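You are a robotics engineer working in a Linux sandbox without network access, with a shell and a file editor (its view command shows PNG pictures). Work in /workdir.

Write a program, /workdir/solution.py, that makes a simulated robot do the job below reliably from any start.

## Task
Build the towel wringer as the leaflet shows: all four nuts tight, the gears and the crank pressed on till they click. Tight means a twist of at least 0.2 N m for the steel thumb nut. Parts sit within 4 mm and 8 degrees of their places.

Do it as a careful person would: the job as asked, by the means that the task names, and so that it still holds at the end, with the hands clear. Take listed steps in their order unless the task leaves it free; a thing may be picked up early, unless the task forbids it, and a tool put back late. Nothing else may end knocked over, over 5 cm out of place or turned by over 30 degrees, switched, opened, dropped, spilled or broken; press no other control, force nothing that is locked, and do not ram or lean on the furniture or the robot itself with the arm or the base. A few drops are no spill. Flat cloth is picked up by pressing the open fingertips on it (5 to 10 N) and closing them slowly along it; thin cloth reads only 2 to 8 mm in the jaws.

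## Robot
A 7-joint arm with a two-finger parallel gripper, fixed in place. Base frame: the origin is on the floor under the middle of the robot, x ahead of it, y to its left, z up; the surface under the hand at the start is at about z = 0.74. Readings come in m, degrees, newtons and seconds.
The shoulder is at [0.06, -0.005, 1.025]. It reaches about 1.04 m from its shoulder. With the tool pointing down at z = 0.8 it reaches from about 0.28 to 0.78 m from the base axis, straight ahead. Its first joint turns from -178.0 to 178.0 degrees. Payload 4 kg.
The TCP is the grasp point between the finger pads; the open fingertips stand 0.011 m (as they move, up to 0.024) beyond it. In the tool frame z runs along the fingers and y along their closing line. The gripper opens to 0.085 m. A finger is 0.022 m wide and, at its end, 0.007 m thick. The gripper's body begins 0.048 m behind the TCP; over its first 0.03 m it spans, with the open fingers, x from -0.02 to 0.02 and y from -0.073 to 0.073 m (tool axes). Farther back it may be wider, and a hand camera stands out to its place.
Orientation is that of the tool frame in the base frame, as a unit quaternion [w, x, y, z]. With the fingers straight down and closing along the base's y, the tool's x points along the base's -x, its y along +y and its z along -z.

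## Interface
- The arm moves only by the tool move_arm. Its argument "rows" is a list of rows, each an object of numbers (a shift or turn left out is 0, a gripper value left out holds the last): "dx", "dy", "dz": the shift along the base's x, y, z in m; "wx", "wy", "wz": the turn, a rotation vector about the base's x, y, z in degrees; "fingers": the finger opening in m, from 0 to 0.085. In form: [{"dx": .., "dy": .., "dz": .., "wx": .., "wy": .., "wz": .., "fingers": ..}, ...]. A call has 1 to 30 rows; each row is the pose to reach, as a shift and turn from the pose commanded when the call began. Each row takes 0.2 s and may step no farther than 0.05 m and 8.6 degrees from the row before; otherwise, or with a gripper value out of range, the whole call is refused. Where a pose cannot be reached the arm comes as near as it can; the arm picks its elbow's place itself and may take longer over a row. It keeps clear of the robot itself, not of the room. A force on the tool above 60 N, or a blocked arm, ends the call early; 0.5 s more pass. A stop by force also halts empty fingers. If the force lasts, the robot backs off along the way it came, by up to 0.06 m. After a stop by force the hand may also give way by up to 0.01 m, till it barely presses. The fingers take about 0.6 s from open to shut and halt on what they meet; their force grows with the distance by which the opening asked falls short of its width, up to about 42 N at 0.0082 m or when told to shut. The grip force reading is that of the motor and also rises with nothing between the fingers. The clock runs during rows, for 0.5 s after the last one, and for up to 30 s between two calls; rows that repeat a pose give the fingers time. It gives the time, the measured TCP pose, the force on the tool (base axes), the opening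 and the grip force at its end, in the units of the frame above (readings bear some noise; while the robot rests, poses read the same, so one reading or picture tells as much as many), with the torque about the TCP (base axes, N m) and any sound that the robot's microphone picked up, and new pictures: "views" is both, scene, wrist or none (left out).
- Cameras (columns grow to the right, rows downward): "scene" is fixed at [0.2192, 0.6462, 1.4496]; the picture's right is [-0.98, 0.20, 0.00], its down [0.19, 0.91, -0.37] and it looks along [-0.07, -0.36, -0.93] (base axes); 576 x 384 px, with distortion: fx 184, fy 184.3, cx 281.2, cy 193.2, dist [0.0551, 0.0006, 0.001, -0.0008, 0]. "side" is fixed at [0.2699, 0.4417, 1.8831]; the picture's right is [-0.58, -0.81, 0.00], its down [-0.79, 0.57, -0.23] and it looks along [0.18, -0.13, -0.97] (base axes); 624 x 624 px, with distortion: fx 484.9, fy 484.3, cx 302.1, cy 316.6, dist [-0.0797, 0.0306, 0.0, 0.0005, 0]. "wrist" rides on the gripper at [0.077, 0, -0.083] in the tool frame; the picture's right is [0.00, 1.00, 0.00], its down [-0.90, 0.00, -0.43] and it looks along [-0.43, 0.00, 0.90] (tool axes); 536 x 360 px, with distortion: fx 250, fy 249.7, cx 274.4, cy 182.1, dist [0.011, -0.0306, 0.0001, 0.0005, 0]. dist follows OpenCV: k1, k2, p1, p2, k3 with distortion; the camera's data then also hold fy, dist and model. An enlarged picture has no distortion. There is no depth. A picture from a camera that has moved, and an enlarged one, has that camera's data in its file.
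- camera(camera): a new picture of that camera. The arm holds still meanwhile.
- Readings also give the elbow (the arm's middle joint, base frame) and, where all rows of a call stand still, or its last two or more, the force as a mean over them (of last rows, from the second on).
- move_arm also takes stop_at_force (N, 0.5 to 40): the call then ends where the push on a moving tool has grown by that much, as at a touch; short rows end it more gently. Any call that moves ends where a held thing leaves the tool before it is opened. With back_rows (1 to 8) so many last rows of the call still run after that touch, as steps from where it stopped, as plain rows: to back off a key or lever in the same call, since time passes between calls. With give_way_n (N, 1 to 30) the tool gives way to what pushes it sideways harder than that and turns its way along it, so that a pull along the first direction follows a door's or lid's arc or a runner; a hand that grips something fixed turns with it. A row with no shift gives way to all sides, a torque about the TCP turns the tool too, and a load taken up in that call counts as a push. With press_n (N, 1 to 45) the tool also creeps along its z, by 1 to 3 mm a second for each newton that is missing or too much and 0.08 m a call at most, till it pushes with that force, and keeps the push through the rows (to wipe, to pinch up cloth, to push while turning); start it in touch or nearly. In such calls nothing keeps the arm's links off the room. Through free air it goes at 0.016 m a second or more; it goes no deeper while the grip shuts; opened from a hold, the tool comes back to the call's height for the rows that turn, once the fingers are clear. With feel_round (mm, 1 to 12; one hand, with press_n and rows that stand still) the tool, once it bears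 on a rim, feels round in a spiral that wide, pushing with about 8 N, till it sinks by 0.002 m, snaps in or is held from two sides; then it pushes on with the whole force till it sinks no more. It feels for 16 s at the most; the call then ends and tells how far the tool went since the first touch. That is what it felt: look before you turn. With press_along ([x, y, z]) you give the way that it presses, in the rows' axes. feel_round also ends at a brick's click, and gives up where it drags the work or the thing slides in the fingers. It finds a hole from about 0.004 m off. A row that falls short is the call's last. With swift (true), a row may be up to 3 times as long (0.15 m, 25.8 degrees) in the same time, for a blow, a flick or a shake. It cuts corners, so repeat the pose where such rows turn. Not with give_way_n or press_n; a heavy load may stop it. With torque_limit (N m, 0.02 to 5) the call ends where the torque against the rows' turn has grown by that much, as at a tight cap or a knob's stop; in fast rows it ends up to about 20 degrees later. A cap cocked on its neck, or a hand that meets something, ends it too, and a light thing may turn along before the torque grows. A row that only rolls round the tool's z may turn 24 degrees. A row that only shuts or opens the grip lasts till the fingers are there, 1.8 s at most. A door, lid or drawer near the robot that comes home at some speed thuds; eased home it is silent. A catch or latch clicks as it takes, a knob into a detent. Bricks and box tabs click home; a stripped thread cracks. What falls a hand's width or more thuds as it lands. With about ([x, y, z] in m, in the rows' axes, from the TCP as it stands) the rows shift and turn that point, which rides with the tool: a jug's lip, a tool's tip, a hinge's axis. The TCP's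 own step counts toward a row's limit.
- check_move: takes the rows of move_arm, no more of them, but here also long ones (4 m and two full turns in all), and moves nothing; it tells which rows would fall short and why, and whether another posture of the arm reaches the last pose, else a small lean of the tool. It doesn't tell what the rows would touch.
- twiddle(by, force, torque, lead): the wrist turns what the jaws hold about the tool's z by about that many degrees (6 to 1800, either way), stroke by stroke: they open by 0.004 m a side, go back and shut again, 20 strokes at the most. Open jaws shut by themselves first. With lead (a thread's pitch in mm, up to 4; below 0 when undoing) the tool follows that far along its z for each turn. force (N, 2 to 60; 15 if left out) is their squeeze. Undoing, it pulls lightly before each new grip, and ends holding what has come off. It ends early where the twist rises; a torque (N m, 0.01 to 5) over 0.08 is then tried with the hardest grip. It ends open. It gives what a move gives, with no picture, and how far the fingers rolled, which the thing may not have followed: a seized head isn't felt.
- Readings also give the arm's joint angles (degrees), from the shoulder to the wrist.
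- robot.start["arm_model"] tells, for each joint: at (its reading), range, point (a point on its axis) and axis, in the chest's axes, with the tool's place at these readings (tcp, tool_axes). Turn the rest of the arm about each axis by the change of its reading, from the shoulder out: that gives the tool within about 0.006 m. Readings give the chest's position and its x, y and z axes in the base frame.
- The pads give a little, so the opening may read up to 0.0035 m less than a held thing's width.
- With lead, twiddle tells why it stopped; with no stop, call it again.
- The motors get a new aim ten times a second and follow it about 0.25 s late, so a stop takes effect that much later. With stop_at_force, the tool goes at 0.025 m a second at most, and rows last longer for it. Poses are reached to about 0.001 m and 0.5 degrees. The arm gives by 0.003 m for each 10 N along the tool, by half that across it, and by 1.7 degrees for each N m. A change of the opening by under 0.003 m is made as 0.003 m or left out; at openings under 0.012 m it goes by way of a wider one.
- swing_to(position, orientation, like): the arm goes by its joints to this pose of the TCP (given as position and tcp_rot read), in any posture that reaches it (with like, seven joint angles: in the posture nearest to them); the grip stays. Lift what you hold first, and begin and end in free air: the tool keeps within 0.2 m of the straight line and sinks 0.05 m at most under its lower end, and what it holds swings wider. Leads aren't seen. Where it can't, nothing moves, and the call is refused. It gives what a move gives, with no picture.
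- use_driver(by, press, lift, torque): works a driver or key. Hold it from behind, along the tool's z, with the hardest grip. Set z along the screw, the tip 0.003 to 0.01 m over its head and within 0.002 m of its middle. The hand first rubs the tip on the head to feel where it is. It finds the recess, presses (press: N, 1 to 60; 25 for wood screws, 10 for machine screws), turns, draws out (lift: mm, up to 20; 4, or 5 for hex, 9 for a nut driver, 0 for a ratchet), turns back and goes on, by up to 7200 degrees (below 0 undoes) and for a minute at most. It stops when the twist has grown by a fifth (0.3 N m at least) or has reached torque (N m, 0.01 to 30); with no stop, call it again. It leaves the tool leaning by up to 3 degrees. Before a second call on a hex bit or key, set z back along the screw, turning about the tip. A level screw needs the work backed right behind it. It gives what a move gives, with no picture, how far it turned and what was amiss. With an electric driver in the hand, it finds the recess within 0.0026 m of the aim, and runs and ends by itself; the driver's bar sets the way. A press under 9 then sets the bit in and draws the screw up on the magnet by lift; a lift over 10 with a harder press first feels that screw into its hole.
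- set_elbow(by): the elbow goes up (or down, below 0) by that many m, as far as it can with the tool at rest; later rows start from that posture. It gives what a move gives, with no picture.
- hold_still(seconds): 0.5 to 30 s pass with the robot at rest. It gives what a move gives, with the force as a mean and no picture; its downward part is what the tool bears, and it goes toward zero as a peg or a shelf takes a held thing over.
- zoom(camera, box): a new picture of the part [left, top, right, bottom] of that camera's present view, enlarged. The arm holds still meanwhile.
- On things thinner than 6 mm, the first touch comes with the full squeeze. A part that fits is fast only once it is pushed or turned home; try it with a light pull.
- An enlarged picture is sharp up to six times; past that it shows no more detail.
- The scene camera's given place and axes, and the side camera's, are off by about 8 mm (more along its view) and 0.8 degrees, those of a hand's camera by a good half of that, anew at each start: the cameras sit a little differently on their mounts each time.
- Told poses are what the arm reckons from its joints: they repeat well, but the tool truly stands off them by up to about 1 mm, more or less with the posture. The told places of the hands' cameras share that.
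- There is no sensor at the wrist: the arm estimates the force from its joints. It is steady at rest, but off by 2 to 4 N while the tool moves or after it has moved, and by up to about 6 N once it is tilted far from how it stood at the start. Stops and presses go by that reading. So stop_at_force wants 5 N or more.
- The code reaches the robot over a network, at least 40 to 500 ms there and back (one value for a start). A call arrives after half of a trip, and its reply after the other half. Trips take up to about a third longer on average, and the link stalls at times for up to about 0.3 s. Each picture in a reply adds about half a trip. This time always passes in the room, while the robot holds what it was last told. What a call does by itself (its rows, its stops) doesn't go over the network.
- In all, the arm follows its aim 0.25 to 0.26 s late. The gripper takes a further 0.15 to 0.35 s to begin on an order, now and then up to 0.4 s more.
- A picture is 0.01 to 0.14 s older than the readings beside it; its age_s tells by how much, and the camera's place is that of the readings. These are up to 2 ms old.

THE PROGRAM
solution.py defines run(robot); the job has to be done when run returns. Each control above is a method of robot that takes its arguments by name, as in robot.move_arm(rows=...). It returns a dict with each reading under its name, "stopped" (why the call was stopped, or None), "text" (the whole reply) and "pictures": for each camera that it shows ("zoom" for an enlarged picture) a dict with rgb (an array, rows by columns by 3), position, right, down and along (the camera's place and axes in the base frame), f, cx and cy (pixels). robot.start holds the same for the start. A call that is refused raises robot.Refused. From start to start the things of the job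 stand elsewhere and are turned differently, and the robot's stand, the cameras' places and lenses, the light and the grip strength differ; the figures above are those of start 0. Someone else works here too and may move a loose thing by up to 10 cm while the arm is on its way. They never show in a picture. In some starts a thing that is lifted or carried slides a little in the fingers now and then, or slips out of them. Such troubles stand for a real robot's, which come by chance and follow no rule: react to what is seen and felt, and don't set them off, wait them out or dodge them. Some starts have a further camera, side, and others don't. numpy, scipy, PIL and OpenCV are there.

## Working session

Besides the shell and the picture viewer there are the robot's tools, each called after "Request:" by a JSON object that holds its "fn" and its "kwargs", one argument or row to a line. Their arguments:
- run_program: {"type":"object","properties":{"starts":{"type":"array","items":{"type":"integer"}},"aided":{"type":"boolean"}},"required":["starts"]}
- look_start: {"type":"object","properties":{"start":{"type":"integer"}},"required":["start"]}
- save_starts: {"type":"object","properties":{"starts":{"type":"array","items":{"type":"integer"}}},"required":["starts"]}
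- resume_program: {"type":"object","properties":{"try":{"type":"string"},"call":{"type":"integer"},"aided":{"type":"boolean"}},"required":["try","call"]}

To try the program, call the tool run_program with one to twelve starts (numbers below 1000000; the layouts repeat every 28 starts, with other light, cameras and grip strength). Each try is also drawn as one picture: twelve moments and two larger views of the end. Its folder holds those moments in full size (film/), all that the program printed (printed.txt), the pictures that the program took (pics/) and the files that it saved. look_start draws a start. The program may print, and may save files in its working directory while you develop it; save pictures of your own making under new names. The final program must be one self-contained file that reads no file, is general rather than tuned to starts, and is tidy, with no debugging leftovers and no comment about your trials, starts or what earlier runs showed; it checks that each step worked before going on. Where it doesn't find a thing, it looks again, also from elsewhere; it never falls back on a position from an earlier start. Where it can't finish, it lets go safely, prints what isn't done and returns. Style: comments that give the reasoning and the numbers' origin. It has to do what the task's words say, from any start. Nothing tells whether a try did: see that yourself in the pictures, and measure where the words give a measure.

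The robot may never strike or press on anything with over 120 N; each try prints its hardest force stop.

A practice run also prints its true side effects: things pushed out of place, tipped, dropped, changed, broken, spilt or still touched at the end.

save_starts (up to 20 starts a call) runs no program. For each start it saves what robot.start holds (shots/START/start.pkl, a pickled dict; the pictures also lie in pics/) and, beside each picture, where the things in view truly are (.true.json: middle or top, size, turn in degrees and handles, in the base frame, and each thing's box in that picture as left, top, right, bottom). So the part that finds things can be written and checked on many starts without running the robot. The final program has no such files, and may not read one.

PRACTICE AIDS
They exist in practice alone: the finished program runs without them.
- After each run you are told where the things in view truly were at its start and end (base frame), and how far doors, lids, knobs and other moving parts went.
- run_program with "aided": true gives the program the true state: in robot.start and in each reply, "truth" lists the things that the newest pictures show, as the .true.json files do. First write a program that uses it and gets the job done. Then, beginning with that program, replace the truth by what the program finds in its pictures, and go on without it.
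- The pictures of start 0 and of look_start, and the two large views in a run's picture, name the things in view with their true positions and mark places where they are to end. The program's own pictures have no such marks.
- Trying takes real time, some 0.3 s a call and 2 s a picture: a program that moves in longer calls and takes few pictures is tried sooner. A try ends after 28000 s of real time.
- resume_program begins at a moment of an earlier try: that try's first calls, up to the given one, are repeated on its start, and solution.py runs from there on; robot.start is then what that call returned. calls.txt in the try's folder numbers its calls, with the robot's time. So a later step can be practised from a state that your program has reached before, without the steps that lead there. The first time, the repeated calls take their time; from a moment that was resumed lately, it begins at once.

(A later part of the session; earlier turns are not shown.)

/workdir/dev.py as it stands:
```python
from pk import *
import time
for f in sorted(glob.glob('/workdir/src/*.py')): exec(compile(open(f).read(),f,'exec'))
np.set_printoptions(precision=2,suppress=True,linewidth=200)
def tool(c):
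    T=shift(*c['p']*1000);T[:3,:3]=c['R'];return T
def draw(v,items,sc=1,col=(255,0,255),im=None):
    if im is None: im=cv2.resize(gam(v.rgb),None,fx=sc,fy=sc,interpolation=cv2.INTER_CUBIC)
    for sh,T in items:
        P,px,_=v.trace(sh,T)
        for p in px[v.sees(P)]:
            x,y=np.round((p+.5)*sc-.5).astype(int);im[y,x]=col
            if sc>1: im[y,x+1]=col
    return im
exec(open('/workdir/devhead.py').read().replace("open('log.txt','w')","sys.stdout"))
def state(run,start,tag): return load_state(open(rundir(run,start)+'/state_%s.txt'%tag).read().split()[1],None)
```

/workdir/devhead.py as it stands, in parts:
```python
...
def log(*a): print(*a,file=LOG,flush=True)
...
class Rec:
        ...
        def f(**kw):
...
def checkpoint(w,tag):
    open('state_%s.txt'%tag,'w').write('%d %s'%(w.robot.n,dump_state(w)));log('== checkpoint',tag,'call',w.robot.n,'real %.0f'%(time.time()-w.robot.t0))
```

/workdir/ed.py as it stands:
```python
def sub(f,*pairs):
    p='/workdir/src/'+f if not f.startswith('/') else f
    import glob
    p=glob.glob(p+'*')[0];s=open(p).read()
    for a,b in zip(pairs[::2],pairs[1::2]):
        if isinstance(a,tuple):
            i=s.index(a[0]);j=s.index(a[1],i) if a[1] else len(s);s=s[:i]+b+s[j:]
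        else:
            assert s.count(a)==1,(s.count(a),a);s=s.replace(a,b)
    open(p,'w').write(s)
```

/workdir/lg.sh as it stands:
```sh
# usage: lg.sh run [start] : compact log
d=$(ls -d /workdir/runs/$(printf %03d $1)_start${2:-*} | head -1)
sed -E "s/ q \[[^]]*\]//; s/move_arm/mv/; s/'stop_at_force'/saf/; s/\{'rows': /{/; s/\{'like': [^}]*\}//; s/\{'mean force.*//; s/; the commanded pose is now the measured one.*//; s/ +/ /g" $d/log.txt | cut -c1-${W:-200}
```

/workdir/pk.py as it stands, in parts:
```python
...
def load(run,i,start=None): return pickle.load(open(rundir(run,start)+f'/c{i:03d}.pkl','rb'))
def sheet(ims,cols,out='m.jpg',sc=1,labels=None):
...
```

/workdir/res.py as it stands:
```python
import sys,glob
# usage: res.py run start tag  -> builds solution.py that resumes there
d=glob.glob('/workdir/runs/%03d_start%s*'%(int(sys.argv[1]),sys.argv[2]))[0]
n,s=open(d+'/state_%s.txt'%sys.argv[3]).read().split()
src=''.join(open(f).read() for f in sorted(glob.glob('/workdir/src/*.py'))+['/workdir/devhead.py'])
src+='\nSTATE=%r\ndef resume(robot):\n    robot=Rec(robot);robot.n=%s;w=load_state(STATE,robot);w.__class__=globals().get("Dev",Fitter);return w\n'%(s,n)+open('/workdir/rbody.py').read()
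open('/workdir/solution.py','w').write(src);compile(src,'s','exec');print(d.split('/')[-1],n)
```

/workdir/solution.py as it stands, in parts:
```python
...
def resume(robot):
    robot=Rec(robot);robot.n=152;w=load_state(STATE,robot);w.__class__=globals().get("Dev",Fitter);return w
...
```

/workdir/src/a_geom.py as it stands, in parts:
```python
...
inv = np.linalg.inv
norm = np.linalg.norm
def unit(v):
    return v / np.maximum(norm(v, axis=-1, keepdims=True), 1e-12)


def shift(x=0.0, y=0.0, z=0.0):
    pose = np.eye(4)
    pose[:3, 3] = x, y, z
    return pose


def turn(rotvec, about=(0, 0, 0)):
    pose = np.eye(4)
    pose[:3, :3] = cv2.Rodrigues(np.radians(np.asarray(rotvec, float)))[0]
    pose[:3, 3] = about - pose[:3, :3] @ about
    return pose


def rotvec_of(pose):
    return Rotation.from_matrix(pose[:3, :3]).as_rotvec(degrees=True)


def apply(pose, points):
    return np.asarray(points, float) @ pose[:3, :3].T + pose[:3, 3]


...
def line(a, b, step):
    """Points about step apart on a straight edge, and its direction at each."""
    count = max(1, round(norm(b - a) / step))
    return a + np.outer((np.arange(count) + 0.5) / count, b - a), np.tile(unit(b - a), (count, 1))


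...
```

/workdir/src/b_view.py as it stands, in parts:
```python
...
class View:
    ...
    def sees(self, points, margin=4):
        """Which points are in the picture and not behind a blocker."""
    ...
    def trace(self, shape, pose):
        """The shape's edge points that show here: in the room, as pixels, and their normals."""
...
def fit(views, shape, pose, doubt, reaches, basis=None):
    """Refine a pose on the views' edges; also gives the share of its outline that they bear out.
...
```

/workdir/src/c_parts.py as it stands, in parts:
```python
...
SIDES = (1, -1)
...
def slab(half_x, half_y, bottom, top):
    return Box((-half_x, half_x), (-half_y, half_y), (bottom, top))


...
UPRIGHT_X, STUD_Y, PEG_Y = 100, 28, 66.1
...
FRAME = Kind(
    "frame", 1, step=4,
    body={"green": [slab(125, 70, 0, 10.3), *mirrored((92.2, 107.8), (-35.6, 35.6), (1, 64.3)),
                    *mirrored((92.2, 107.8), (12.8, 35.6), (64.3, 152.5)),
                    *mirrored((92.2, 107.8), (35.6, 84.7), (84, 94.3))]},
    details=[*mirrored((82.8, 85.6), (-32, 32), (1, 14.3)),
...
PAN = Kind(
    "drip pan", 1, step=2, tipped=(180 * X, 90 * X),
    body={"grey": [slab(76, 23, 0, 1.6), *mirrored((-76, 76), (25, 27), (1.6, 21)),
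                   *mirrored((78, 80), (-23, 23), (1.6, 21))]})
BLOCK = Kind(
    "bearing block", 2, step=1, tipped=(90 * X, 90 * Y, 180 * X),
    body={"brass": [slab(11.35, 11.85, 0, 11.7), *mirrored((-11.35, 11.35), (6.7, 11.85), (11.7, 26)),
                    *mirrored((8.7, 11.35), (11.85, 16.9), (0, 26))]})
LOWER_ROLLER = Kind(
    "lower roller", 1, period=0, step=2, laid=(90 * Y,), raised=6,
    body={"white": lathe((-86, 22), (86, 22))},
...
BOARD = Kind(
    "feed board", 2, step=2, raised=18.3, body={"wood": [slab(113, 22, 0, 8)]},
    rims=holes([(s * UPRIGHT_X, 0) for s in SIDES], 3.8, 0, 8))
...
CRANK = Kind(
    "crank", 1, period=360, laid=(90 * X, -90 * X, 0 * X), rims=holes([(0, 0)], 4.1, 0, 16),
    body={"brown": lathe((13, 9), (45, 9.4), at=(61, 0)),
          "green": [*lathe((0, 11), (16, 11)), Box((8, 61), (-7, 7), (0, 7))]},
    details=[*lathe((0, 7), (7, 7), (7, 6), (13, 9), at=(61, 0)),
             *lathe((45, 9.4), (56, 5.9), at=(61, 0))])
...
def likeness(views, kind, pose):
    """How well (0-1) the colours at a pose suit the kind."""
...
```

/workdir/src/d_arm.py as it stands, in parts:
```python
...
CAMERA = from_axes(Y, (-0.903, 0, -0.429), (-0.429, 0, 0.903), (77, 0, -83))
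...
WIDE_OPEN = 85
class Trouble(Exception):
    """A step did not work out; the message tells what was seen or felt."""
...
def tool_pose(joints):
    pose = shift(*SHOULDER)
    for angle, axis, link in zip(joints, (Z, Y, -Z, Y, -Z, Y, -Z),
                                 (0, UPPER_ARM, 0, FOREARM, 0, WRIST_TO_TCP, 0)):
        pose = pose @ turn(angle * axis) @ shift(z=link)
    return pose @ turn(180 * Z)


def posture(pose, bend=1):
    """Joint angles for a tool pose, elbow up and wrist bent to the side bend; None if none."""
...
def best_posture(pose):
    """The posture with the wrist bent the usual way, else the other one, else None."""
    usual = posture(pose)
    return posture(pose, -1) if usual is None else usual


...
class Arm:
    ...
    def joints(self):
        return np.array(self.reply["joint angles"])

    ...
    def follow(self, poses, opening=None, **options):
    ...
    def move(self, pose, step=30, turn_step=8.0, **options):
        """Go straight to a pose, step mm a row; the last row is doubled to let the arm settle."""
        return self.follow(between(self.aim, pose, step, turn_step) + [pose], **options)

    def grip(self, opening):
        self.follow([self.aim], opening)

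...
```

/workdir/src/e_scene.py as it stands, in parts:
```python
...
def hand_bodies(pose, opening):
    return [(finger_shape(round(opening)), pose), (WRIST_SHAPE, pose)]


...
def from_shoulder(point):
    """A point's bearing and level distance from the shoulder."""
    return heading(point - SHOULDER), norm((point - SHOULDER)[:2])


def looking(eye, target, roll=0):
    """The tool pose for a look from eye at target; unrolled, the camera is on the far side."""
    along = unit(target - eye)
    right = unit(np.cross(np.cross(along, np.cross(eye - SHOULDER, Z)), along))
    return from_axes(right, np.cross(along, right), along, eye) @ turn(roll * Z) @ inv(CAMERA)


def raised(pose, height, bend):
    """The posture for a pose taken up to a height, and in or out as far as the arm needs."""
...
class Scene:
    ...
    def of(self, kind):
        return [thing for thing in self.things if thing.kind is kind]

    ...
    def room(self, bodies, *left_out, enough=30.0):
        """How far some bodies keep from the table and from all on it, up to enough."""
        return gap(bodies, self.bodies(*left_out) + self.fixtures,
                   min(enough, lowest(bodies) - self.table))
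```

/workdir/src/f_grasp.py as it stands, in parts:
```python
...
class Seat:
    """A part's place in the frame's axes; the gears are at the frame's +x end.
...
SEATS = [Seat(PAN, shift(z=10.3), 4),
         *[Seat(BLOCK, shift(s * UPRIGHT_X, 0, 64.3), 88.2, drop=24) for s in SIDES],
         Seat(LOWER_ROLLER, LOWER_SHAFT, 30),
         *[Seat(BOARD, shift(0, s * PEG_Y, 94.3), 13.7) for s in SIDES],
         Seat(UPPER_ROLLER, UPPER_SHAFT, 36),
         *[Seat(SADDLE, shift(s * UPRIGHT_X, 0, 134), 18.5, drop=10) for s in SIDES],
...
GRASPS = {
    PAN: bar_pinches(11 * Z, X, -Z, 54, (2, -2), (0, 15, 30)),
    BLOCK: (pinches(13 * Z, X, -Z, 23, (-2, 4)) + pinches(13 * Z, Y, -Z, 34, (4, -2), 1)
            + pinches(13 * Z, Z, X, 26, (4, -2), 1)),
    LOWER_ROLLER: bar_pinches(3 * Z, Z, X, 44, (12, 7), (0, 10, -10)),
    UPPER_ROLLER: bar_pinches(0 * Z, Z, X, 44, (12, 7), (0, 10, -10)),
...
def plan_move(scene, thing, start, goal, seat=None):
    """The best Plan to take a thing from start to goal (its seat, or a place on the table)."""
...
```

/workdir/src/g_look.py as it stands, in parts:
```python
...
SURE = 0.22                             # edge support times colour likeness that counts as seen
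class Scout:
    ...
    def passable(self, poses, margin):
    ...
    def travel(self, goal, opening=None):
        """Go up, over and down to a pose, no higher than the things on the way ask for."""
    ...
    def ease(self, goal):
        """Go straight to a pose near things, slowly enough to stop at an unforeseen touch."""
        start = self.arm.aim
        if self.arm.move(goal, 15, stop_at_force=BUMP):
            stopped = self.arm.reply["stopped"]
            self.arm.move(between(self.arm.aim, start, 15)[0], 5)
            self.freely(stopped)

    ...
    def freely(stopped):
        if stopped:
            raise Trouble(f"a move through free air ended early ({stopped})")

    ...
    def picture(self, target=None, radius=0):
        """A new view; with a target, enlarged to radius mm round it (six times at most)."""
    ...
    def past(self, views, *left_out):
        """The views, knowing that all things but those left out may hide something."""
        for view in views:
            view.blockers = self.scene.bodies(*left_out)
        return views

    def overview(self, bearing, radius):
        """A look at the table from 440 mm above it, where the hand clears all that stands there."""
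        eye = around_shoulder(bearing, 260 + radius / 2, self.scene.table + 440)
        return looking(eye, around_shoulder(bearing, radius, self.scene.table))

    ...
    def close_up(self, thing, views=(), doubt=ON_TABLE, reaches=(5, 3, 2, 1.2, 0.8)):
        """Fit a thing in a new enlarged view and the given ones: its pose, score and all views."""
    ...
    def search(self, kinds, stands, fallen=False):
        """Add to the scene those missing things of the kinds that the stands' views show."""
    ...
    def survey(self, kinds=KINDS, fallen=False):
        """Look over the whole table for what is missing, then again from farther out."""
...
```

View /workdir/m.png

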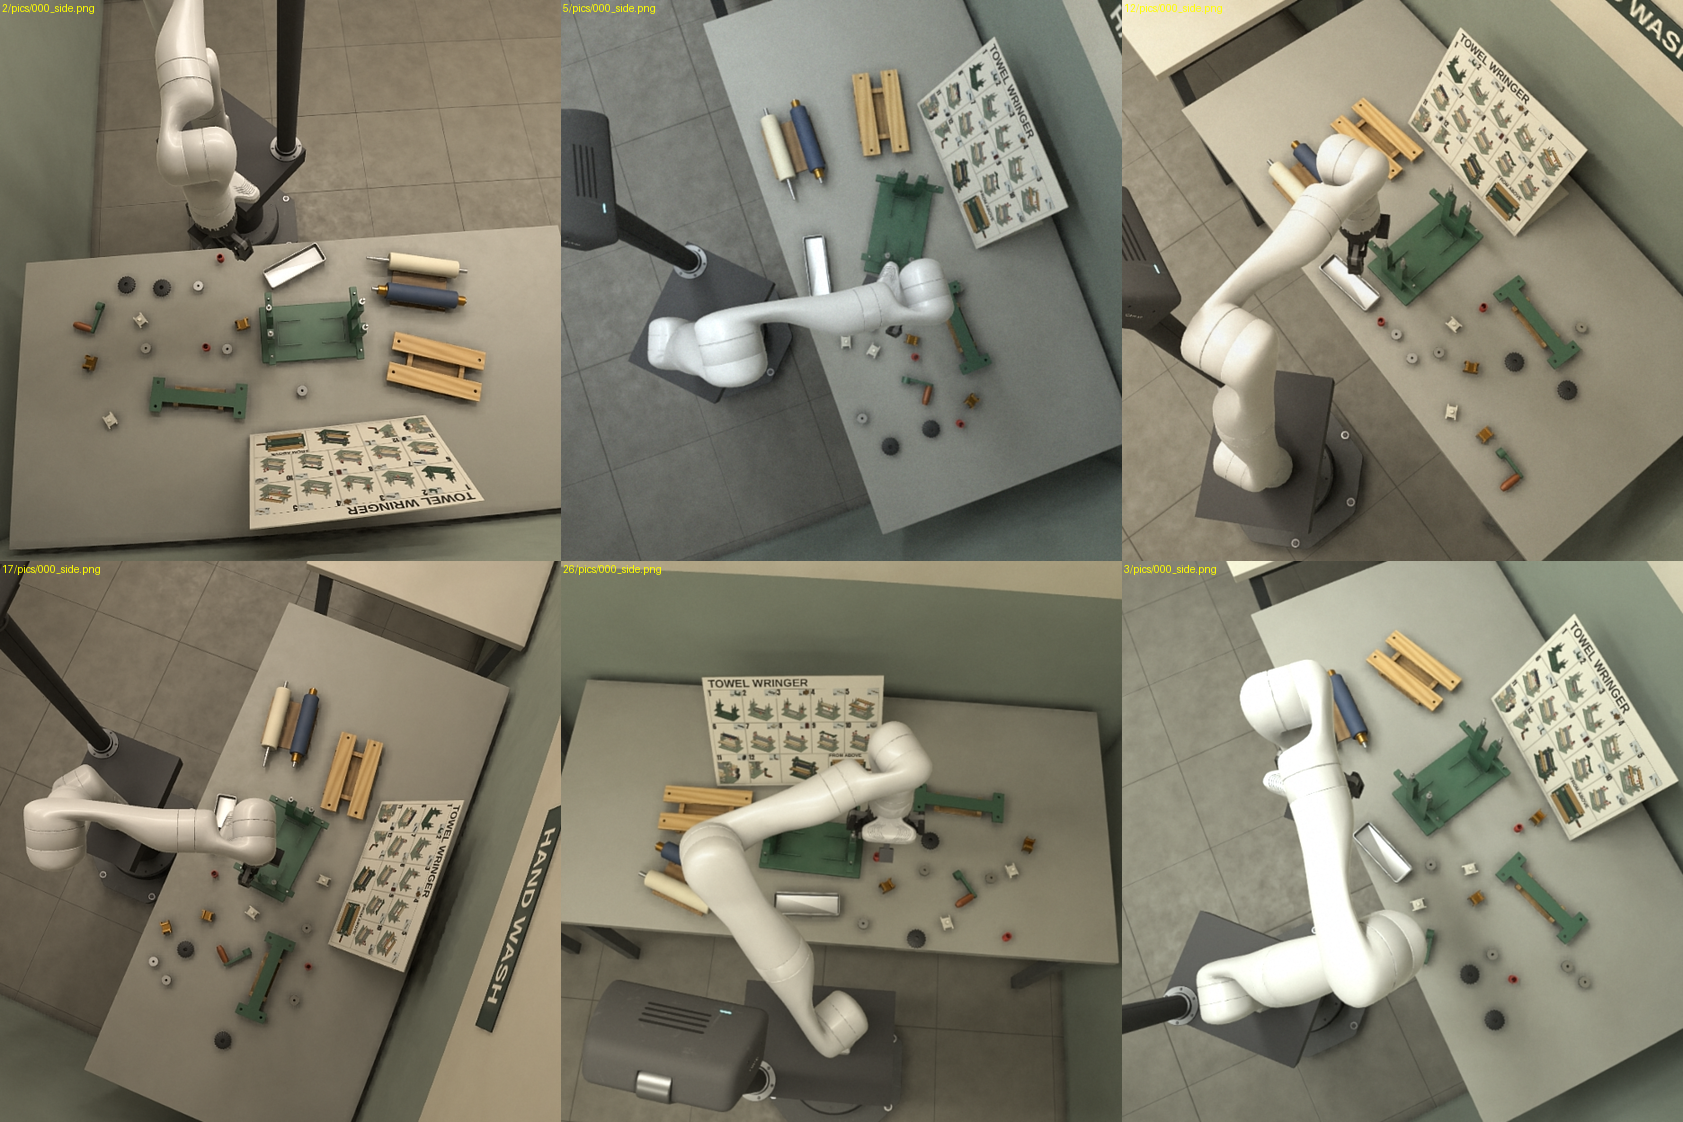

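```bash
cd /workdir && rm m.png; cat > t.py <<'E'
from dev import *
base,D=pickle.load(open('runs/015_start26/lat.pkl','rb'))
G=np.array([d[0][:3,3] for d in D]);P1=np.array([d[1][:3,3] for d in D]);P2=np.array([d[2][:3,3] for d in D])
print((P1-G).std(0),(P2-G).std(0),(P1-P2).std(0),(P1-G).mean(0), base[:3,3])
ims=[]
for i in range(3):
    im=np.full((330,330,3),255,'u1');c=np.round(base[i,3]);f=lambda a,b:(int(165+55*(a-c)),int(165-55*(b-c)))
    for k in range(-3,4): cv2.line(im,f(c+k,c-3),f(c+k,c+3),(200,)*3);cv2.line(im,f(c-3,c+k),f(c+3,c+k),(200,)*3)
    cv2.line(im,f(c-3,c-3),f(c+3,c+3),(0,0,0))
    for k in range(len(G)):
        cv2.circle(im,f(G[k,i],P1[k,i]),2,(0,160,0) if k%2 else (0,0,255),-1);cv2.circle(im,f(G[k,i],P2[k,i]),2,(255,0,0),1)
    ims.append(im)
sheet(ims,3)
E
python t.py
```

```text
[0.32 0.28 0.3 ] [0.3  0.26 0.29] [0.07 0.06 0.21] [ 0.38 -0.59  0.43] [ 506.42  191.66 1024.12]
```

View /workdir/m.jpg

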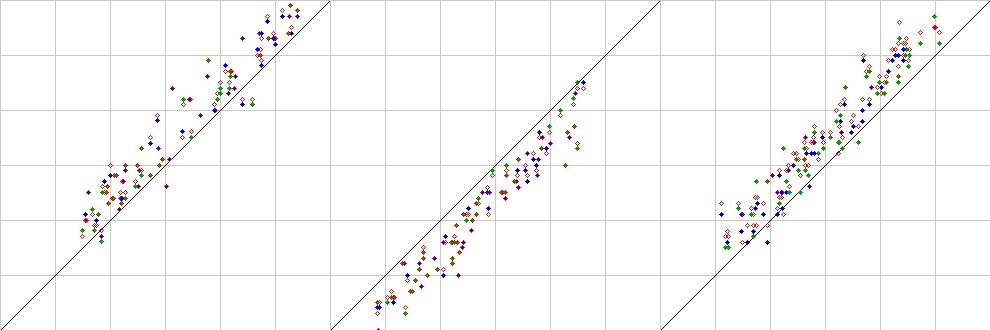

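```bash
cd /workdir && python - <<'E'
import json,glob
zs=set()
for f in glob.glob('shots/*/pics/*side*.true.json')+glob.glob('shots/*/pics/*scene*.true.json'):
    d=json.load(open(f)); d=d if isinstance(d,list) else d.get('things',d)
    for t in d:
        if 'middle' in t: zs.add((t['name'],t['middle'][2],tuple(t.get('size',()))))
for z in sorted(zs):print(z)
E
```

```text
(no output)
```

```bash
cd /workdir && ls shots/3 shots/3/pics; head -c 700 shots/3/pics/*side*.true.json; cat ls_truth.py | head -20
```

```text
shots/3:
pics
start.pkl

shots/3/pics:
000_scene.json
000_scene.png
000_scene.true.json
000_side.json
000_side.png
000_side.true.json
000_wrist.json
000_wrist.png
000_wrist.true.json
{"time_s": 0.0, "things": [{"name": "wringer frame", "centre": [0.662, -0.239, 0.841], "size": [0.25, 0.17, 0.202], "yaw": 148.0, "tilt": 0, "foot_top_z": [0.74, 0.942], "box": [300, 173, 433, 306]}, {"name": "drip pan", "centre": [0.444, -0.145, 0.751], "size": [0.16, 0.055, 0.022], "yaw": 63.0, "tilt": 0, "foot_top_z": [0.74, 0.762], "box": [257, 289, 323, 359]}, {"name": "bearing block", "centre": [0.657, -0.472, 0.753], "size": [0.023, 0.034, 0.026], "yaw": 62.0, "tilt": 0, "foot_top_z": [0.74, 0.766], "box": [452, 275, 473, 295]}, {"name": "pressure saddle", "centre": [0.478, -0.356, 0.752], "size": [0.023, 0.034, 0.024], "yaw": 35.0, "tilt": 0, "foot_top_z": [0.74, 0.764], "box": [378,import json,glob,pickle,sys
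for s in range(40):
    d=pickle.load(open(f'shots/{s}/start.pkl','rb'))
    T={}
    for f in glob.glob(f'shots/{s}/pics/*.true.json'):
        for t in json.load(open(f))['things']:
            T[(t['name'],tuple(t.get('centre',t.get('top',[]))))]=t
    print('==',s,d['position'],d['chest position'],list(d['pictures']),[ (k,v['rgb'].shape,v['f'],v['position']) for k,v in d['pictures'].items()])
    if s<4 or s==28:
        for k in sorted(T): print('  ',{a:b for a,b in T[k].items() if a!='box'})
```

```bash
cd /workdir && python - <<'E'
import json,glob
zs=set()
for f in glob.glob('shots/*/pics/*.true.json'):
    for t in json.load(open(f))['things']: zs.add((t['name'],tuple(t['foot_top_z']),tuple(t.get('size',()))))
for z in sorted(zs):print(z)
E
python - <<'E'
from ed import sub
sub('d_',"""    Rows count from the pose last commanded, which the arm only reaches to about 1 mm; so that
    pose is kept in aim, and taken from the readings only where the robot has set it itself.
""","""    Rows count from the pose last commanded, which is not told, and round which the arm scatters
    by 0.3 mm. It is kept in aim: taken from the reading where the robot has set it itself, and
    then bettered by the mean of further readings.
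""",
"""        self.aim = self.pose

    @property
    def pose""","""        self.aim, self.readings = self.pose, 1

    @property
    def pose""",
"""        self.aim = self.pose
        return self.reply["stopped"]
""","""        self.aim, self.readings = self.pose, 1
        return self.reply["stopped"]

    def trim(self):
        \"\"\"Count the last reading toward aim; the tool must stand free.\"\"\"
        self.readings = min(self.readings + 1, 4)
        miss = np.r_[(self.pose - self.aim)[:3, 3], rotvec_of(self.pose @ inv(self.aim))]
        miss /= self.readings
        self.aim = shift(*miss[:3]) @ turn(miss[3:], self.aim[:3, 3]) @ self.aim
""",
"part, rows = poses[first:first + 30], []","part, rows, readings = poses[first:first + 30], [], self.readings",
"self.aim = part[-1]","self.aim, self.readings = part[-1], readings")
sub('g_',"""            self.freely(stopped)
""","""            self.freely(stopped)
        self.arm.trim()
""",
"ON_TABLE = (5, 5, 0.7, 0.3, 0.3, 8)  ","ON_TABLE = (5, 5, 0.01, 0.01, 0.01, 8)",
"np.maximum(doubt, (0, 0, 0, 3, 3, 0))  ","np.maximum(doubt, (0, 0, 0.7, 3, 3, 0))",
"doubt = np.array([6, 6, 12" if 0 else "support * likeness(views[-1:], kind, pose), views","support * likeness(views[-1:], kind, pose) ** 0.6, views")
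sub('b_',"20, 20, 3, 0.03, 0.03, 5]","20, 20, 0.3, 0.01, 0.01, 5]")
sub('c_',"slab(125, 70, 0, 10.3)","slab(125, 70, 0, 11)")
sub('f_',"Seat(PAN, shift(z=10.3), 4)","Seat(PAN, shift(z=12), 3)","shift(s * UPRIGHT_X, 0, 64.3), 88.2","shift(s * UPRIGHT_X, 0, 65), 88")
E
cat > src/h_work.py <<'E'


# ---------------------------------------------------------------------------------------------
# Handling the parts.
# ---------------------------------------------------------------------------------------------

TOUCH = 7       # N; the force reading is off by up to 4 N while the arm moves


class Fitter(Scout):
    """Takes the parts and builds them in, checking each by eye and by feel."""

    def feel(self, way, step, force=TOUCH):
        """Shift the tool by way, step mm a row, or till it touches; gives the mm left to go."""
        arm = self.arm
        end, left = arm.aim[:3, 3] + way, norm(way)
        for _ in range(4):
            before, stopped = left, arm.move(shift(*left * unit(way)) @ arm.aim, step,
                                             stop_at_force=force)
            left = (end - arm.pose[:3, 3]) @ unit(way)
            # The reading's drift can stop it too; only a real touch does so twice in one place.
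            if not stopped or before - left < 1 or left < 2:
                break
            step = 1 if left < 10 else 2
        log("feel", way, "left %.1f" % left)
        return left

    def find_again(self, thing):
        """Look for a thing that is not where it was: nearby first, then all over the table."""
        scene, kind = self.scene, thing.kind
        bearing, radius = from_shoulder(thing.centre)
        stands = []
        for aside in (8, -8):
            self.travel(self.overview(bearing + aside, np.clip(radius - 40, 400, 720)))
            if not self.held and self.arm.opening < WIDE_OPEN - 2:
                self.arm.grip(WIDE_OPEN)
            stands.append((self.arm.pose, self.picture()))
        scene.things.remove(thing)
        self.search([kind], stands, fallen=True)
        self.survey([kind], fallen=True)

    def take(self, thing, plan):
        """Grip a thing as planned and lift it, looking at it till the fingers stand round it."""
        arm, grasp = self.arm, plan.grasp
        thing.pose, play, _ = plan.pick

        def still_there(within):
            pose, score, _ = self.close_up(thing)
            if score < SURE or norm((pose - thing.pose)[:3, 3]) > within:
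                self.ease(thing.pose @ grasp.pose @ shift(z=-55))
                self.find_again(thing)
                raise Trouble("it was no longer where it had been seen")
            thing.pose = pose

        self.travel(thing.pose @ grasp.pose @ shift(z=-55), grasp.width + play)
        still_there(6)
        tool = thing.pose @ grasp.pose
        self.ease(tool @ shift(z=-35))
        left = self.feel(35 * tool[:3, 2], 4)
        still_there(2.5)
        if left > 2.5:
            self.ease(tool @ shift(z=-55))
            raise Trouble("the fingers met something on their way to it")
        arm.grip(0)
        # The jaws centre it and square it up; along their faces it stays where it lay.
        off = apply(inv(arm.pose) @ thing.pose, grasp.point) - apply(inv(grasp.pose), grasp.point)
        self.held, self.grasp, self.hold = thing, grasp, shift(*off * (1, 0, 1)) @ inv(grasp.pose)
        log("gripped", thing.kind.name, arm.opening, off)
        self.check_grip()
        self.feel(8 * Z, 2, 20)
        above = raised(arm.aim, arm.aim[2, 3] + 30, np.sign(arm.joints[5]))
        self.ease(tool @ shift(z=-55) if above is None else tool_pose(above))
        self.check_grip()
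        self.measure_hold(self.views_of_hold())

    def check_grip(self):
        if not -5 < self.arm.opening - self.grasp.width < 3:
            raise Trouble(f"the fingers read {self.arm.opening:.0f} mm, not {self.grasp.width:.0f}")

    def views_of_hold(self):
        """Views of the held thing and what is round it: of a long thing, also of its one end."""
        shape, pose = self.held.kind.shape, self.arm.pose @ self.hold
        if shape.radius < 70:
            return [self.picture(apply(pose, shape.centre), max(38, shape.radius + 5))]
        ends = apply(self.hold, np.outer(SIDES, 0.8 * shape.half * (shape.half > 70)))
        return [self.picture(), self.picture(apply(self.arm.pose, ends[np.argmax(ends[:, 0])]), 38)]

    def measure_hold(self, views):
        thing, tool = self.held, self.arm.pose
        basis = tool @ shift(*apply(self.hold, self.grasp.point))
        self.past(views, thing)
        loose, s = fit(views, thing.kind.shape, tool @ self.hold, (3, 1, 3, 2, 5, 2), (2, 1.2, 0.8, 0.6), basis)
        d = inv(basis) @ loose @ inv(tool @ self.hold) @ basis
        log("hold loose", d[:3, 3], rotvec_of(d), "%.2f" % s)
        pose, support = fit(views, thing.kind.shape, tool @ self.hold, (1, 0.5, 0.01, 0.5, 1, 0.5),
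                            (2, 1.2, 0.8, 0.6), basis)
        d = inv(basis) @ pose @ inv(tool @ self.hold) @ basis
        log("hold tight", d[:3, 3], rotvec_of(d), "%.2f" % support)
        self.hold, thing.pose = inv(tool) @ pose, pose

    def measure_frame(self, views, near):
        """Refine the frame's pose, above all near a point."""
        frame = self.scene.frame
        pose, support = fit(self.past(views, frame), FRAME.shape, frame.pose,
                            (1.5, 1.5, 0.01, 0.001, 0.001, 0.3), (2.5, 1.5, 1, 0.7), shift(*near))
        d = shift(*-near) @ pose @ inv(frame.pose) @ shift(*near)
        log("frame", d[:3, 3], rotvec_of(d), "%.2f" % support)
        self.scene.move(frame, pose)

    def let_go(self, play, way):
        self.arm.grip(self.grasp.width + play)
        self.held.pose, self.held = self.arm.pose @ self.hold, None
        self.ease(shift(*way) @ self.arm.aim)

    def inspect(self, thing):
        """Look at a thing in the frame from where it shows well; gives its pose and the score."""
        arm, shape = self.arm, thing.kind.shape

        def merit(pose, joints):
            self.lens.pose, self.lens.hand = pose @ CAMERA, hand_bodies(pose, arm.opening)[:1]
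            seen = self.past([self.lens], thing)[0].sees(self.lens.trace(thing.kind.rough, thing.pose)[0])
            return min(seen.mean(), 0.6) - np.abs(joints - arm.joints).max() / 600

        options = [(merit(arm.aim, arm.joints) + 0.1, arm.aim)]
        for side, slope, roll in itertools.product(range(0, 360, 30), (40, 60, 80), (0, 60, -60)):
            way = apply(self.scene.frame.pose * (1, 1, 1, 0) @ turn(side * Z) @ turn(-slope * Y), X)
            pose = looking(thing.centre + (235 + shape.radius / 2) * way, thing.centre, roll)
            if posture(pose) is not None:
                options.append((merit(pose, posture(pose)), pose))
        pose = next(pose for _, pose in sorted(options, key=lambda item: -item[0])
                    if pose is arm.aim or self.passable([pose], 20))
        if pose is not arm.aim:
            self.travel(pose)
        return self.close_up(thing, (), (1, 1, 2, 1, 1, 1), (3, 2, 1.2, 0.8))[:2]

    def build_in(self, seat):
        scene, arm = self.scene, self.arm
        plans = [(plan_move(scene, thing, thing.pose, scene.frame.pose @ seat.pose, seat), thing)
                 for thing in scene.of(seat.kind) if thing.built_in is None]
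        plan, thing = min([item for item in plans if item[0]], key=lambda item: item[0].cost)
        goal, play, drop = plan.place
        log("plan", seat.kind.name, "%.1f" % plan.cost, thing.centre, plan.grasp.pose[:3, 3], plan.grasp.pose[:3, 2], plan.pick[1], drop)
        home = inv(scene.frame.pose) @ goal
        self.take(thing, plan)
        out = scene.frame.pose[:3, :3] @ seat.out

        def tool_at(height):
            return scene.frame.pose @ shift(*height * seat.out) @ home @ inv(self.hold)

        def height():
            return (inv(scene.frame.pose) @ arm.pose @ self.hold - home)[:3, 3] @ seat.out

        def show(tag):
            d = inv(scene.frame.pose) @ arm.pose @ self.hold
            log(tag, (d - home)[:3, 3], rotvec_of(d @ inv(home)))

        self.travel(tool_at(seat.entry + 30))
        for above in (12, 4):
            self.ease(tool_at(seat.entry + above))
            self.check_grip()
            views = self.views_of_hold()
            self.measure_hold(views)
            self.measure_frame(views, thing.centre)
            show("hover")
        self.ease(tool_at(seat.entry + 3))
        show("start")
        if seat.entry > 5 and self.feel(-8 * out, 1) > 2.5:
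            show("caught")
            arm.follow([arm.aim] * 3, press_n=8, feel_round=3, press_along=(-out).tolist())
            show("felt")
        if height() > drop + 5:
            self.feel((drop + 4 - height()) * out, 3)
        self.feel((drop - (0 if drop else 1.5) - height()) * out, 1)
        show("down")
        self.finish(seat, show)
        self.let_go(play, out * 45)
        thing.pose = scene.frame.pose @ home
        self.inspect(thing)
        thing.built_in = home

    def finish(self, seat, show):
        pass
E
cat > rbody.py <<'E'
def run(robot):
    w=resume(robot)
    dz=740.3-w.scene.table;w.scene.table+=dz
    for t in w.scene.things: t.pose[2,3]+= w.scene.table+t.kind.laid[0][2,3]-t.pose[2,3] if t.kind is not CRANK else 0
    try:
        for i in range(0,12):
            for k in range(3):
                try: w.build_in(SEATS[i]);break
                except Trouble as e:
                    log('TROUBLE',e)
                    if w.held: raise
            checkpoint(w,'s%d'%i)
    except Exception: log(traceback.format_exc())
E
python res.py 12 26 survey
```

```text
('bearing block', (0.74, 0.766), (0.023, 0.034, 0.026))
('bridge', (0.758, 0.766), (0.228, 0.08, 0.008))
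('coil spring', (0.74, 0.766), (0.018, 0.018, 0.026))
('drip pan', (0.74, 0.762), (0.16, 0.055, 0.022))
('feed board', (0.758, 0.766), (0.226, 0.044, 0.008))
('lower roller', (0.745, 0.79), (0.044, 0.044, 0.258))
('pressure saddle', (0.74, 0.764), (0.023, 0.034, 0.024))
('steel thumb nut', (0.74, 0.755), (0.026, 0.026, 0.015))
('upper roller', (0.745, 0.79), (0.044, 0.044, 0.238))
('wringer frame', (0.74, 0.942), (0.25, 0.17, 0.202))
012_start26 89
```

Request:
{"fn": "resume_program", "kwargs": {
  "try": "012_start26",
  "call": 89,
  "aided": true
}}

```text
start 26: the program ran to its end; ended at 178 s after 0 calls; force stops 0; side effects: none; picture: runs/016_start26/film.png
truly, at the start (base frame, m): wringer frame middle [0.503, 0.093, 0.841], turned -92.0 degrees; drip pan middle [0.352, 0.093, 0.751], turned -87.0 degrees; bearing block middle [0.546, -0.446, 0.753], turned -106.0 degrees; pressure saddle middle [0.331, -0.244, 0.752], turned -72.0 degrees; coil spring middle [0.485, -0.069, 0.753], turned 155.0 degrees; bearing block middle [0.412, -0.097, 0.753], turned 33.0 degrees; pressure saddle middle [0.475, -0.403, 0.752], turned -67.0 degrees; coil spring middle [0.307, -0.387, 0.753], turned -80.0 degrees; lower roller middle [0.35, 0.385, 0.768], turned 161.0 degrees; upper roller middle [0.429, 0.367, 0.768], turned 160.0 degrees; feed board middle [0.537, 0.37, 0.762], turned -90.0 degrees; feed board middle [0.613, 0.37, 0.762], turned -90.0 degrees; bridge middle [0.645, -0.269, 0.762], turned -94.0 degrees; steel thumb nut middle [0.555, -0.139, 0.747], turned 75.0 degrees; steel thumb nut middle [0.459, -0.187, 0.747], turned 35.0 degrees; steel thumb nut middle [0.315, -0.045, 0.747], turned 164.0 degrees
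truly, at the end (base frame, m): wringer frame middle [0.503, 0.093, 0.841], turned -92.0 degrees; drip pan middle [0.352, 0.093, 0.751], turned -87.0 degrees; bearing block middle [0.546, -0.446, 0.753], turned -106.0 degrees; pressure saddle middle [0.331, -0.244, 0.752], turned -72.0 degrees; coil spring middle [0.485, -0.069, 0.753], turned 155.0 degrees; bearing block middle [0.412, -0.097, 0.753], turned 33.0 degrees; pressure saddle middle [0.475, -0.403, 0.752], turned -67.0 degrees; coil spring middle [0.307, -0.387, 0.753], turned -80.0 degrees; lower roller middle [0.35, 0.385, 0.768], turned 161.0 degrees; upper roller middle [0.429, 0.367, 0.768], turned 160.0 degrees; feed board middle [0.537, 0.37, 0.762], turned -90.0 degrees; feed board middle [0.613, 0.37, 0.762], turned -90.0 degrees; bridge middle [0.645, -0.269, 0.762], turned -94.0 degrees; steel thumb nut middle [0.555, -0.139, 0.747], turned 75.0 degrees; steel thumb nut middle [0.459, -0.187, 0.747], turned 35.0 degrees; steel thumb nut middle [0.315, -0.045, 0.747], turned 164.0 degrees
```

```bash
cd /workdir && tail -3 runs/016_start26/log.txt; sed -i 's/raised=18.3/raised=18/; s/raised=6,/raised=5.6,/' src/c_parts.py; sed -i 's/    w=resume(robot)/    w=resume(robot);w.arm.readings=1/' rbody.py; python res.py 12 26 survey
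```

```text
                                                        ^^^^^^^^^^^^^
AttributeError: 'Arm' object has no attribute 'readings'

012_start26 89
```

Request:
{"fn": "resume_program", "kwargs": {
  "try": "012_start26",
  "call": 89,
  "aided": true
}}

```text
start 26: the program ran to its end; ended at 359 s after 72 calls; force stops 0; side effects: none; picture: runs/017_start26/film.png
truly, at the start (base frame, m): wringer frame middle [0.503, 0.093, 0.841], turned -92.0 degrees; drip pan middle [0.352, 0.093, 0.751], turned -87.0 degrees; bearing block middle [0.546, -0.446, 0.753], turned -106.0 degrees; pressure saddle middle [0.331, -0.244, 0.752], turned -72.0 degrees; coil spring middle [0.485, -0.069, 0.753], turned 155.0 degrees; bearing block middle [0.412, -0.097, 0.753], turned 33.0 degrees; pressure saddle middle [0.475, -0.403, 0.752], turned -67.0 degrees; coil spring middle [0.307, -0.387, 0.753], turned -80.0 degrees; lower roller middle [0.35, 0.385, 0.768], turned 161.0 degrees; upper roller middle [0.429, 0.367, 0.768], turned 160.0 degrees; feed board middle [0.537, 0.37, 0.762], turned -90.0 degrees; feed board middle [0.613, 0.37, 0.762], turned -90.0 degrees; bridge middle [0.645, -0.269, 0.762], turned -94.0 degrees; steel thumb nut middle [0.555, -0.139, 0.747], turned 75.0 degrees; steel thumb nut middle [0.459, -0.187, 0.747], turned 35.0 degrees; steel thumb nut middle [0.315, -0.045, 0.747], turned 164.0 degrees
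truly, at the end (base frame, m): wringer frame middle [0.503, 0.093, 0.841], turned -92.0 degrees; drip pan middle [0.503, 0.093, 0.763], turned 88.0 degrees; bearing block middle [0.507, 0.193, 0.818], turned -93.0 degrees; pressure saddle middle [0.331, -0.244, 0.752], turned -72.0 degrees; coil spring middle [0.485, -0.069, 0.753], turned 155.0 degrees; bearing block middle [0.382, -0.048, 0.753], turned 33.0 degrees; pressure saddle middle [0.475, -0.403, 0.752], turned -67.0 degrees; coil spring middle [0.307, -0.387, 0.753], turned -80.0 degrees; lower roller middle [0.35, 0.385, 0.768], turned 161.0 degrees; upper roller middle [0.429, 0.367, 0.768], turned 160.0 degrees; feed board middle [0.537, 0.37, 0.762], turned -90.0 degrees; feed board middle [0.613, 0.37, 0.762], turned -90.0 degrees; bridge middle [0.645, -0.269, 0.762], turned -94.0 degrees; steel thumb nut middle [0.555, -0.139, 0.747], turned 75.0 degrees; steel thumb nut middle [0.459, -0.187, 0.747], turned 35.0 degrees; steel thumb nut middle [0.315, -0.045, 0.747], turned 164.0 degrees
```

```bash
cd /workdir && sh lg.sh 17 | grep -v '^ #' | tail -60;  sh lg.sh 17 | grep '^ #' | tail -8
```

```text
close_up drip pan [351.35 92.61 740.3 ] [0.82 0.45 0. ] [-0. -0. 0.03] 0.46 0.98
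feel [ 0.56 -11.94 -32.9 ] left -0.0
close_up drip pan [351.7 92.36 740.3 ] [ 0.36 -0.25 0. ] [-0. -0. -0.04] 0.33 0.93
gripped drip pan 54.699999999999996 [ 0.69 -0.4 0.45]
feel [0. 0. 8.] left 0.1
hold loose [ 0.31 -0.24 -2.24] [ 0.95 -0.73 0.2 ] 0.47
hold tight [-0.15 -0.59 -0. ] [0.36 1.94 0.36] 0.46
hold loose [ 0.47 0.27 -2.87] [ 3.45 -2.75 1.24] 0.49
hold tight [-0.6 0.22 0. ] [ 0.87 -1.7 0. ] 0.43
frame [0.38 1.01 0. ] [-0. 0. 0.03] 0.65
hover [-1.51 0.15 15.35] [0.77 1.53 0.36]
hold loose [ 1.14 0.32 -2.99] [ 2.75 -1.1 1.26] 0.48
hold tight [ 0.29 0.32 -0. ] [ 0.32 -0.5 -0. ] 0.44
frame [ 0.06 -0.21 -0. ] [-0. 0. -0.03] 0.64
hover [0.2 0.19 7.05] [0.47 0.54 0.31]
start [-0.26 -0.23 6.72] [0.07 0.28 0.33]
feel [-0. 0. -2.72] left 0.5
feel [-0. 0. -5.52] left 2.1
down [ 0.15 -0.42 0.12] [0.07 0.28 0.33]
close_up drip pan [502.64 91.52 754.96] [ 0.15 -0.51 2.66] [-0.39 -0.98 0.19] 0.50 0.97
== checkpoint s0 call 116 real 52
plan bearing block 1.5 [ 543.77 -445.9 753.3 ] [ 0. 0. 39.05] [ 0. 0. -1.] 14 16
close_up bearing block [ 544.77 -446.3 740.3 ] [ 0.98 -0.37 -0. ] [0. 0. 0.03] 0.69 0.63
feel [ 0.05 -0.1 -35. ] left -0.3
close_up bearing block [ 544.46 -446.4 740.3 ] [-0.3 -0.1 -0. ] [0. 0. 0.] 0.73 0.66
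gripped bearing block 22.8 [-0.27 -0.06 -0.15]
feel [0. 0. 8.] left 0.1
hold loose [-0.68 -0.16 0.72] [ 0.19 -0.18 -0.04] 0.73
hold tight [-0.32 -0.18 0. ] [ 0.11 -0.24 0. ] 0.73
hold loose [ 0.07 0.09 -0.1 ] [ 0. -0.73 -0.11] 0.76
hold tight [ 0. 0.09 -0. ] [ 0.02 -0.38 -0.09] 0.77
frame [-0.44 -0.48 0. ] [-0. -0. 0.14] 0.71
hover [ 0.43 -0.37 99.49] [ 0.5 -0.02 -0.4 ]
hold loose [0.26 0.13 0.22] [-0.1 -0.35 0.15] 0.76
hold tight [0.39 0.14 0. ] [-0.07 -0.29 0.1 ] 0.76
frame [ 0.22 -0.03 0. ] [-0. -0. 0.] 0.72
hover [ 0.21 0.19 91.79] [0.43 0.27 0.07]
start [ 0.18 -0.33 90.89] [-0.02 0.04 -0.04]
feel [-0. 0. -8.] left -0.3
feel [ -0.01 0.01 -62.69] left -0.1
feel [-0. 0. -4.19] left 0.4
down [-0.04 -0.14 16.49] [-0.02 0.04 -0.04]
close_up bearing block [506.39 191.08 805.7 ] [-0.08 -0.36 0.39] [ 0.44 0.07 -0.61] 0.72 0.94
== checkpoint s1 call 145 real 106
plan bearing block 1.9 [411.17 -96.75 753.3 ] [ 0. 0. 39.05] [ 0. 0. -1.] 14 16
close_up bearing block [411.17 -97.42 740.3 ] [-0.01 -0.63 -0. ] [ 0. -0. 0.18] 0.71 0.41
feel [ 0.03 -0.09 -35. ] left -0.1
close_up bearing block [412.11 -92.67 740.3 ] [0.95 4.75 0. ] [-0. -0. 3.75] 0.09 0.00
candidate bearing block 0.50 [381.42 -48.07 753.7 ]
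close_up bearing block [381.09 -47.71 740.7 ] [-0.33 0.36 -0. ] [-0. -0. 0.85] 0.67 0.58
TROUBLE it was no longer where it had been seen
Traceback (most recent call last):
 File "solution.py", line 1526, in run
 try: w.build_in(SEATS[i]);break
 ~~~~~~~~~~^^^^^^^^^^
 File "solution.py", line 1431, in build_in
 plan, thing = min([item for item in plans if item[0]], key=lambda item: item[0].cost)
 ~~~^^^^^^^^^^^^^^^^^^^^^^^^^^^^^^^^^^^^^^^^^^^^^^^^^^^^^^^^^^^^^^^^^^^^
ValueError: min() iterable argument is empty

 #154 mv {5, saf: 15} t 343.0 [411.2 -97.1 834.9] F [-0.6, -0.6, -1.1] w 37.2 0.1 
 #155 mv {4} t 344.7 [411.2 -97.2 900.4] F [0.5, 1.0, -0.9] w 37.2 0.1 
 #156 swing_to t 347.9 [ 468.6 -53.5 1078.4] F [-0.3, 0.1, -1.4] w 37.2 0.1 
 #157 mv {1} t 350.3 [ 468.4 -53.5 1077.7] F [0.4, 0.8, -0.3] w 85.3 0.0 
 #158 camera pic 17
 #159 mv {9, saf: 15} t 356.5 [ 437.1 -164.2 1077.4] F [0.5, 1.6, 0.8] w 85.3 0.1 
 #160 camera pic 18
 #161 zoom pic 19
```

```bash
cd /workdir && cat > t.py <<'E'
from dev import *
w=state(17,26,'s1');sc=w.scene
th=[t for t in sc.of(BLOCK) if t.built_in is None][0];th.pose[:3,3]=381.09,-47.71,740.7
print(plan_move(sc,th,th.pose,sc.frame.pose@SEATS[2].pose,SEATS[2]))
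for t in sc.things: print(t.kind.name,t.centre)
for g in GRASPS[BLOCK]:
    if g.pose[2,2]<-.999:
        T=th.pose@g.pose;print(g.width,g.pose[:3,3],best_posture(T),best_posture(T@shift(z=-60)),sc.room(hand_bodies(T,g.width+14),th))
E
python t.py
```

```text
None
frame [502.53  91.51 841.3 ]
leaflet [744.74 150.36 869.33]
bridge [ 642.89 -269.76  762.3 ]
upper roller [428.68 363.55 767.9 ]
lower roller [350.48 382.9  767.91]
feed board [612.63 368.4  762.3 ]
feed board [537.15 367.33 762.3 ]
crank [ 416.28 -270.41  752.15]
gear [ 287.92 -172.44  745.3 ]
gear [ 540.42 -200.66  745.3 ]
bearing block [506.48 191.44 818.31]
bearing block [381.08 -47.68 753.7 ]
spring [483.81 -69.12 752.3 ]
spring [ 306.06 -385.77  752.3 ]
drip pan [502.52  91.52 762.8 ]
pressure saddle [ 473.43 -402.23  752.3 ]
pressure saddle [ 330.04 -242.9   752.3 ]
thumb nut [ 458.09 -186.84  747.6 ]
thumb nut [ 449.96 -350.16  747.6 ]
thumb nut [ 553.71 -138.94  747.6 ]
thumb nut [314.31 -44.91 747.6 ]
23 [ 0.    0.   39.05] [ -8.3   31.18   0.   129.04   0.41  19.71 130.53] [ -8.28  21.91   0.   125.97   0.26  32.06 130.67] -12.289550630413075
23 [ 0.    0.   33.05] [ -8.3   32.18   0.   129.25   0.44  18.51 130.51] [ -8.28  22.77   0.   126.35   0.27  30.81 130.66] -12.289550630413018
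23 [ 0.    0.   39.05] [ -8.3   31.18   0.   129.04   0.41  19.71 -49.47] [ -8.28  21.91   0.   125.97   0.26  32.06 -49.33] -12.289550630413075
23 [ 0.    0.   33.05] [ -8.3   32.18   0.   129.25   0.44  18.51 -49.49] [ -8.28  22.77   0.   126.35   0.27  30.81 -49.34] -12.289550630413018
34 [ 0.    0.   32.25] [  -8.3    32.31    0.    129.27    0.44   18.35 -139.5 ] [  -8.28   22.89    0.    126.41    0.27   30.64 -139.34] 11.150218612806611
34 [ 0.    0.   38.25] [  -8.3    31.31    0.    129.07    0.42   19.55 -139.47] [  -8.28   22.02    0.    126.02    0.26   31.9  -139.33] 17.150196802887763
34 [ 0.    0.   32.25] [ -8.3   32.31   0.   129.27   0.44  18.35  40.5 ] [ -8.28  22.89   0.   126.41   0.27  30.64  40.66] -5.8250236888506635
34 [ 0.    0.   38.25] [ -8.3   31.31   0.   129.07   0.42  19.55  40.53] [ -8.28  22.02   0.   126.02   0.26  31.9   40.67] -5.825023688850607
```

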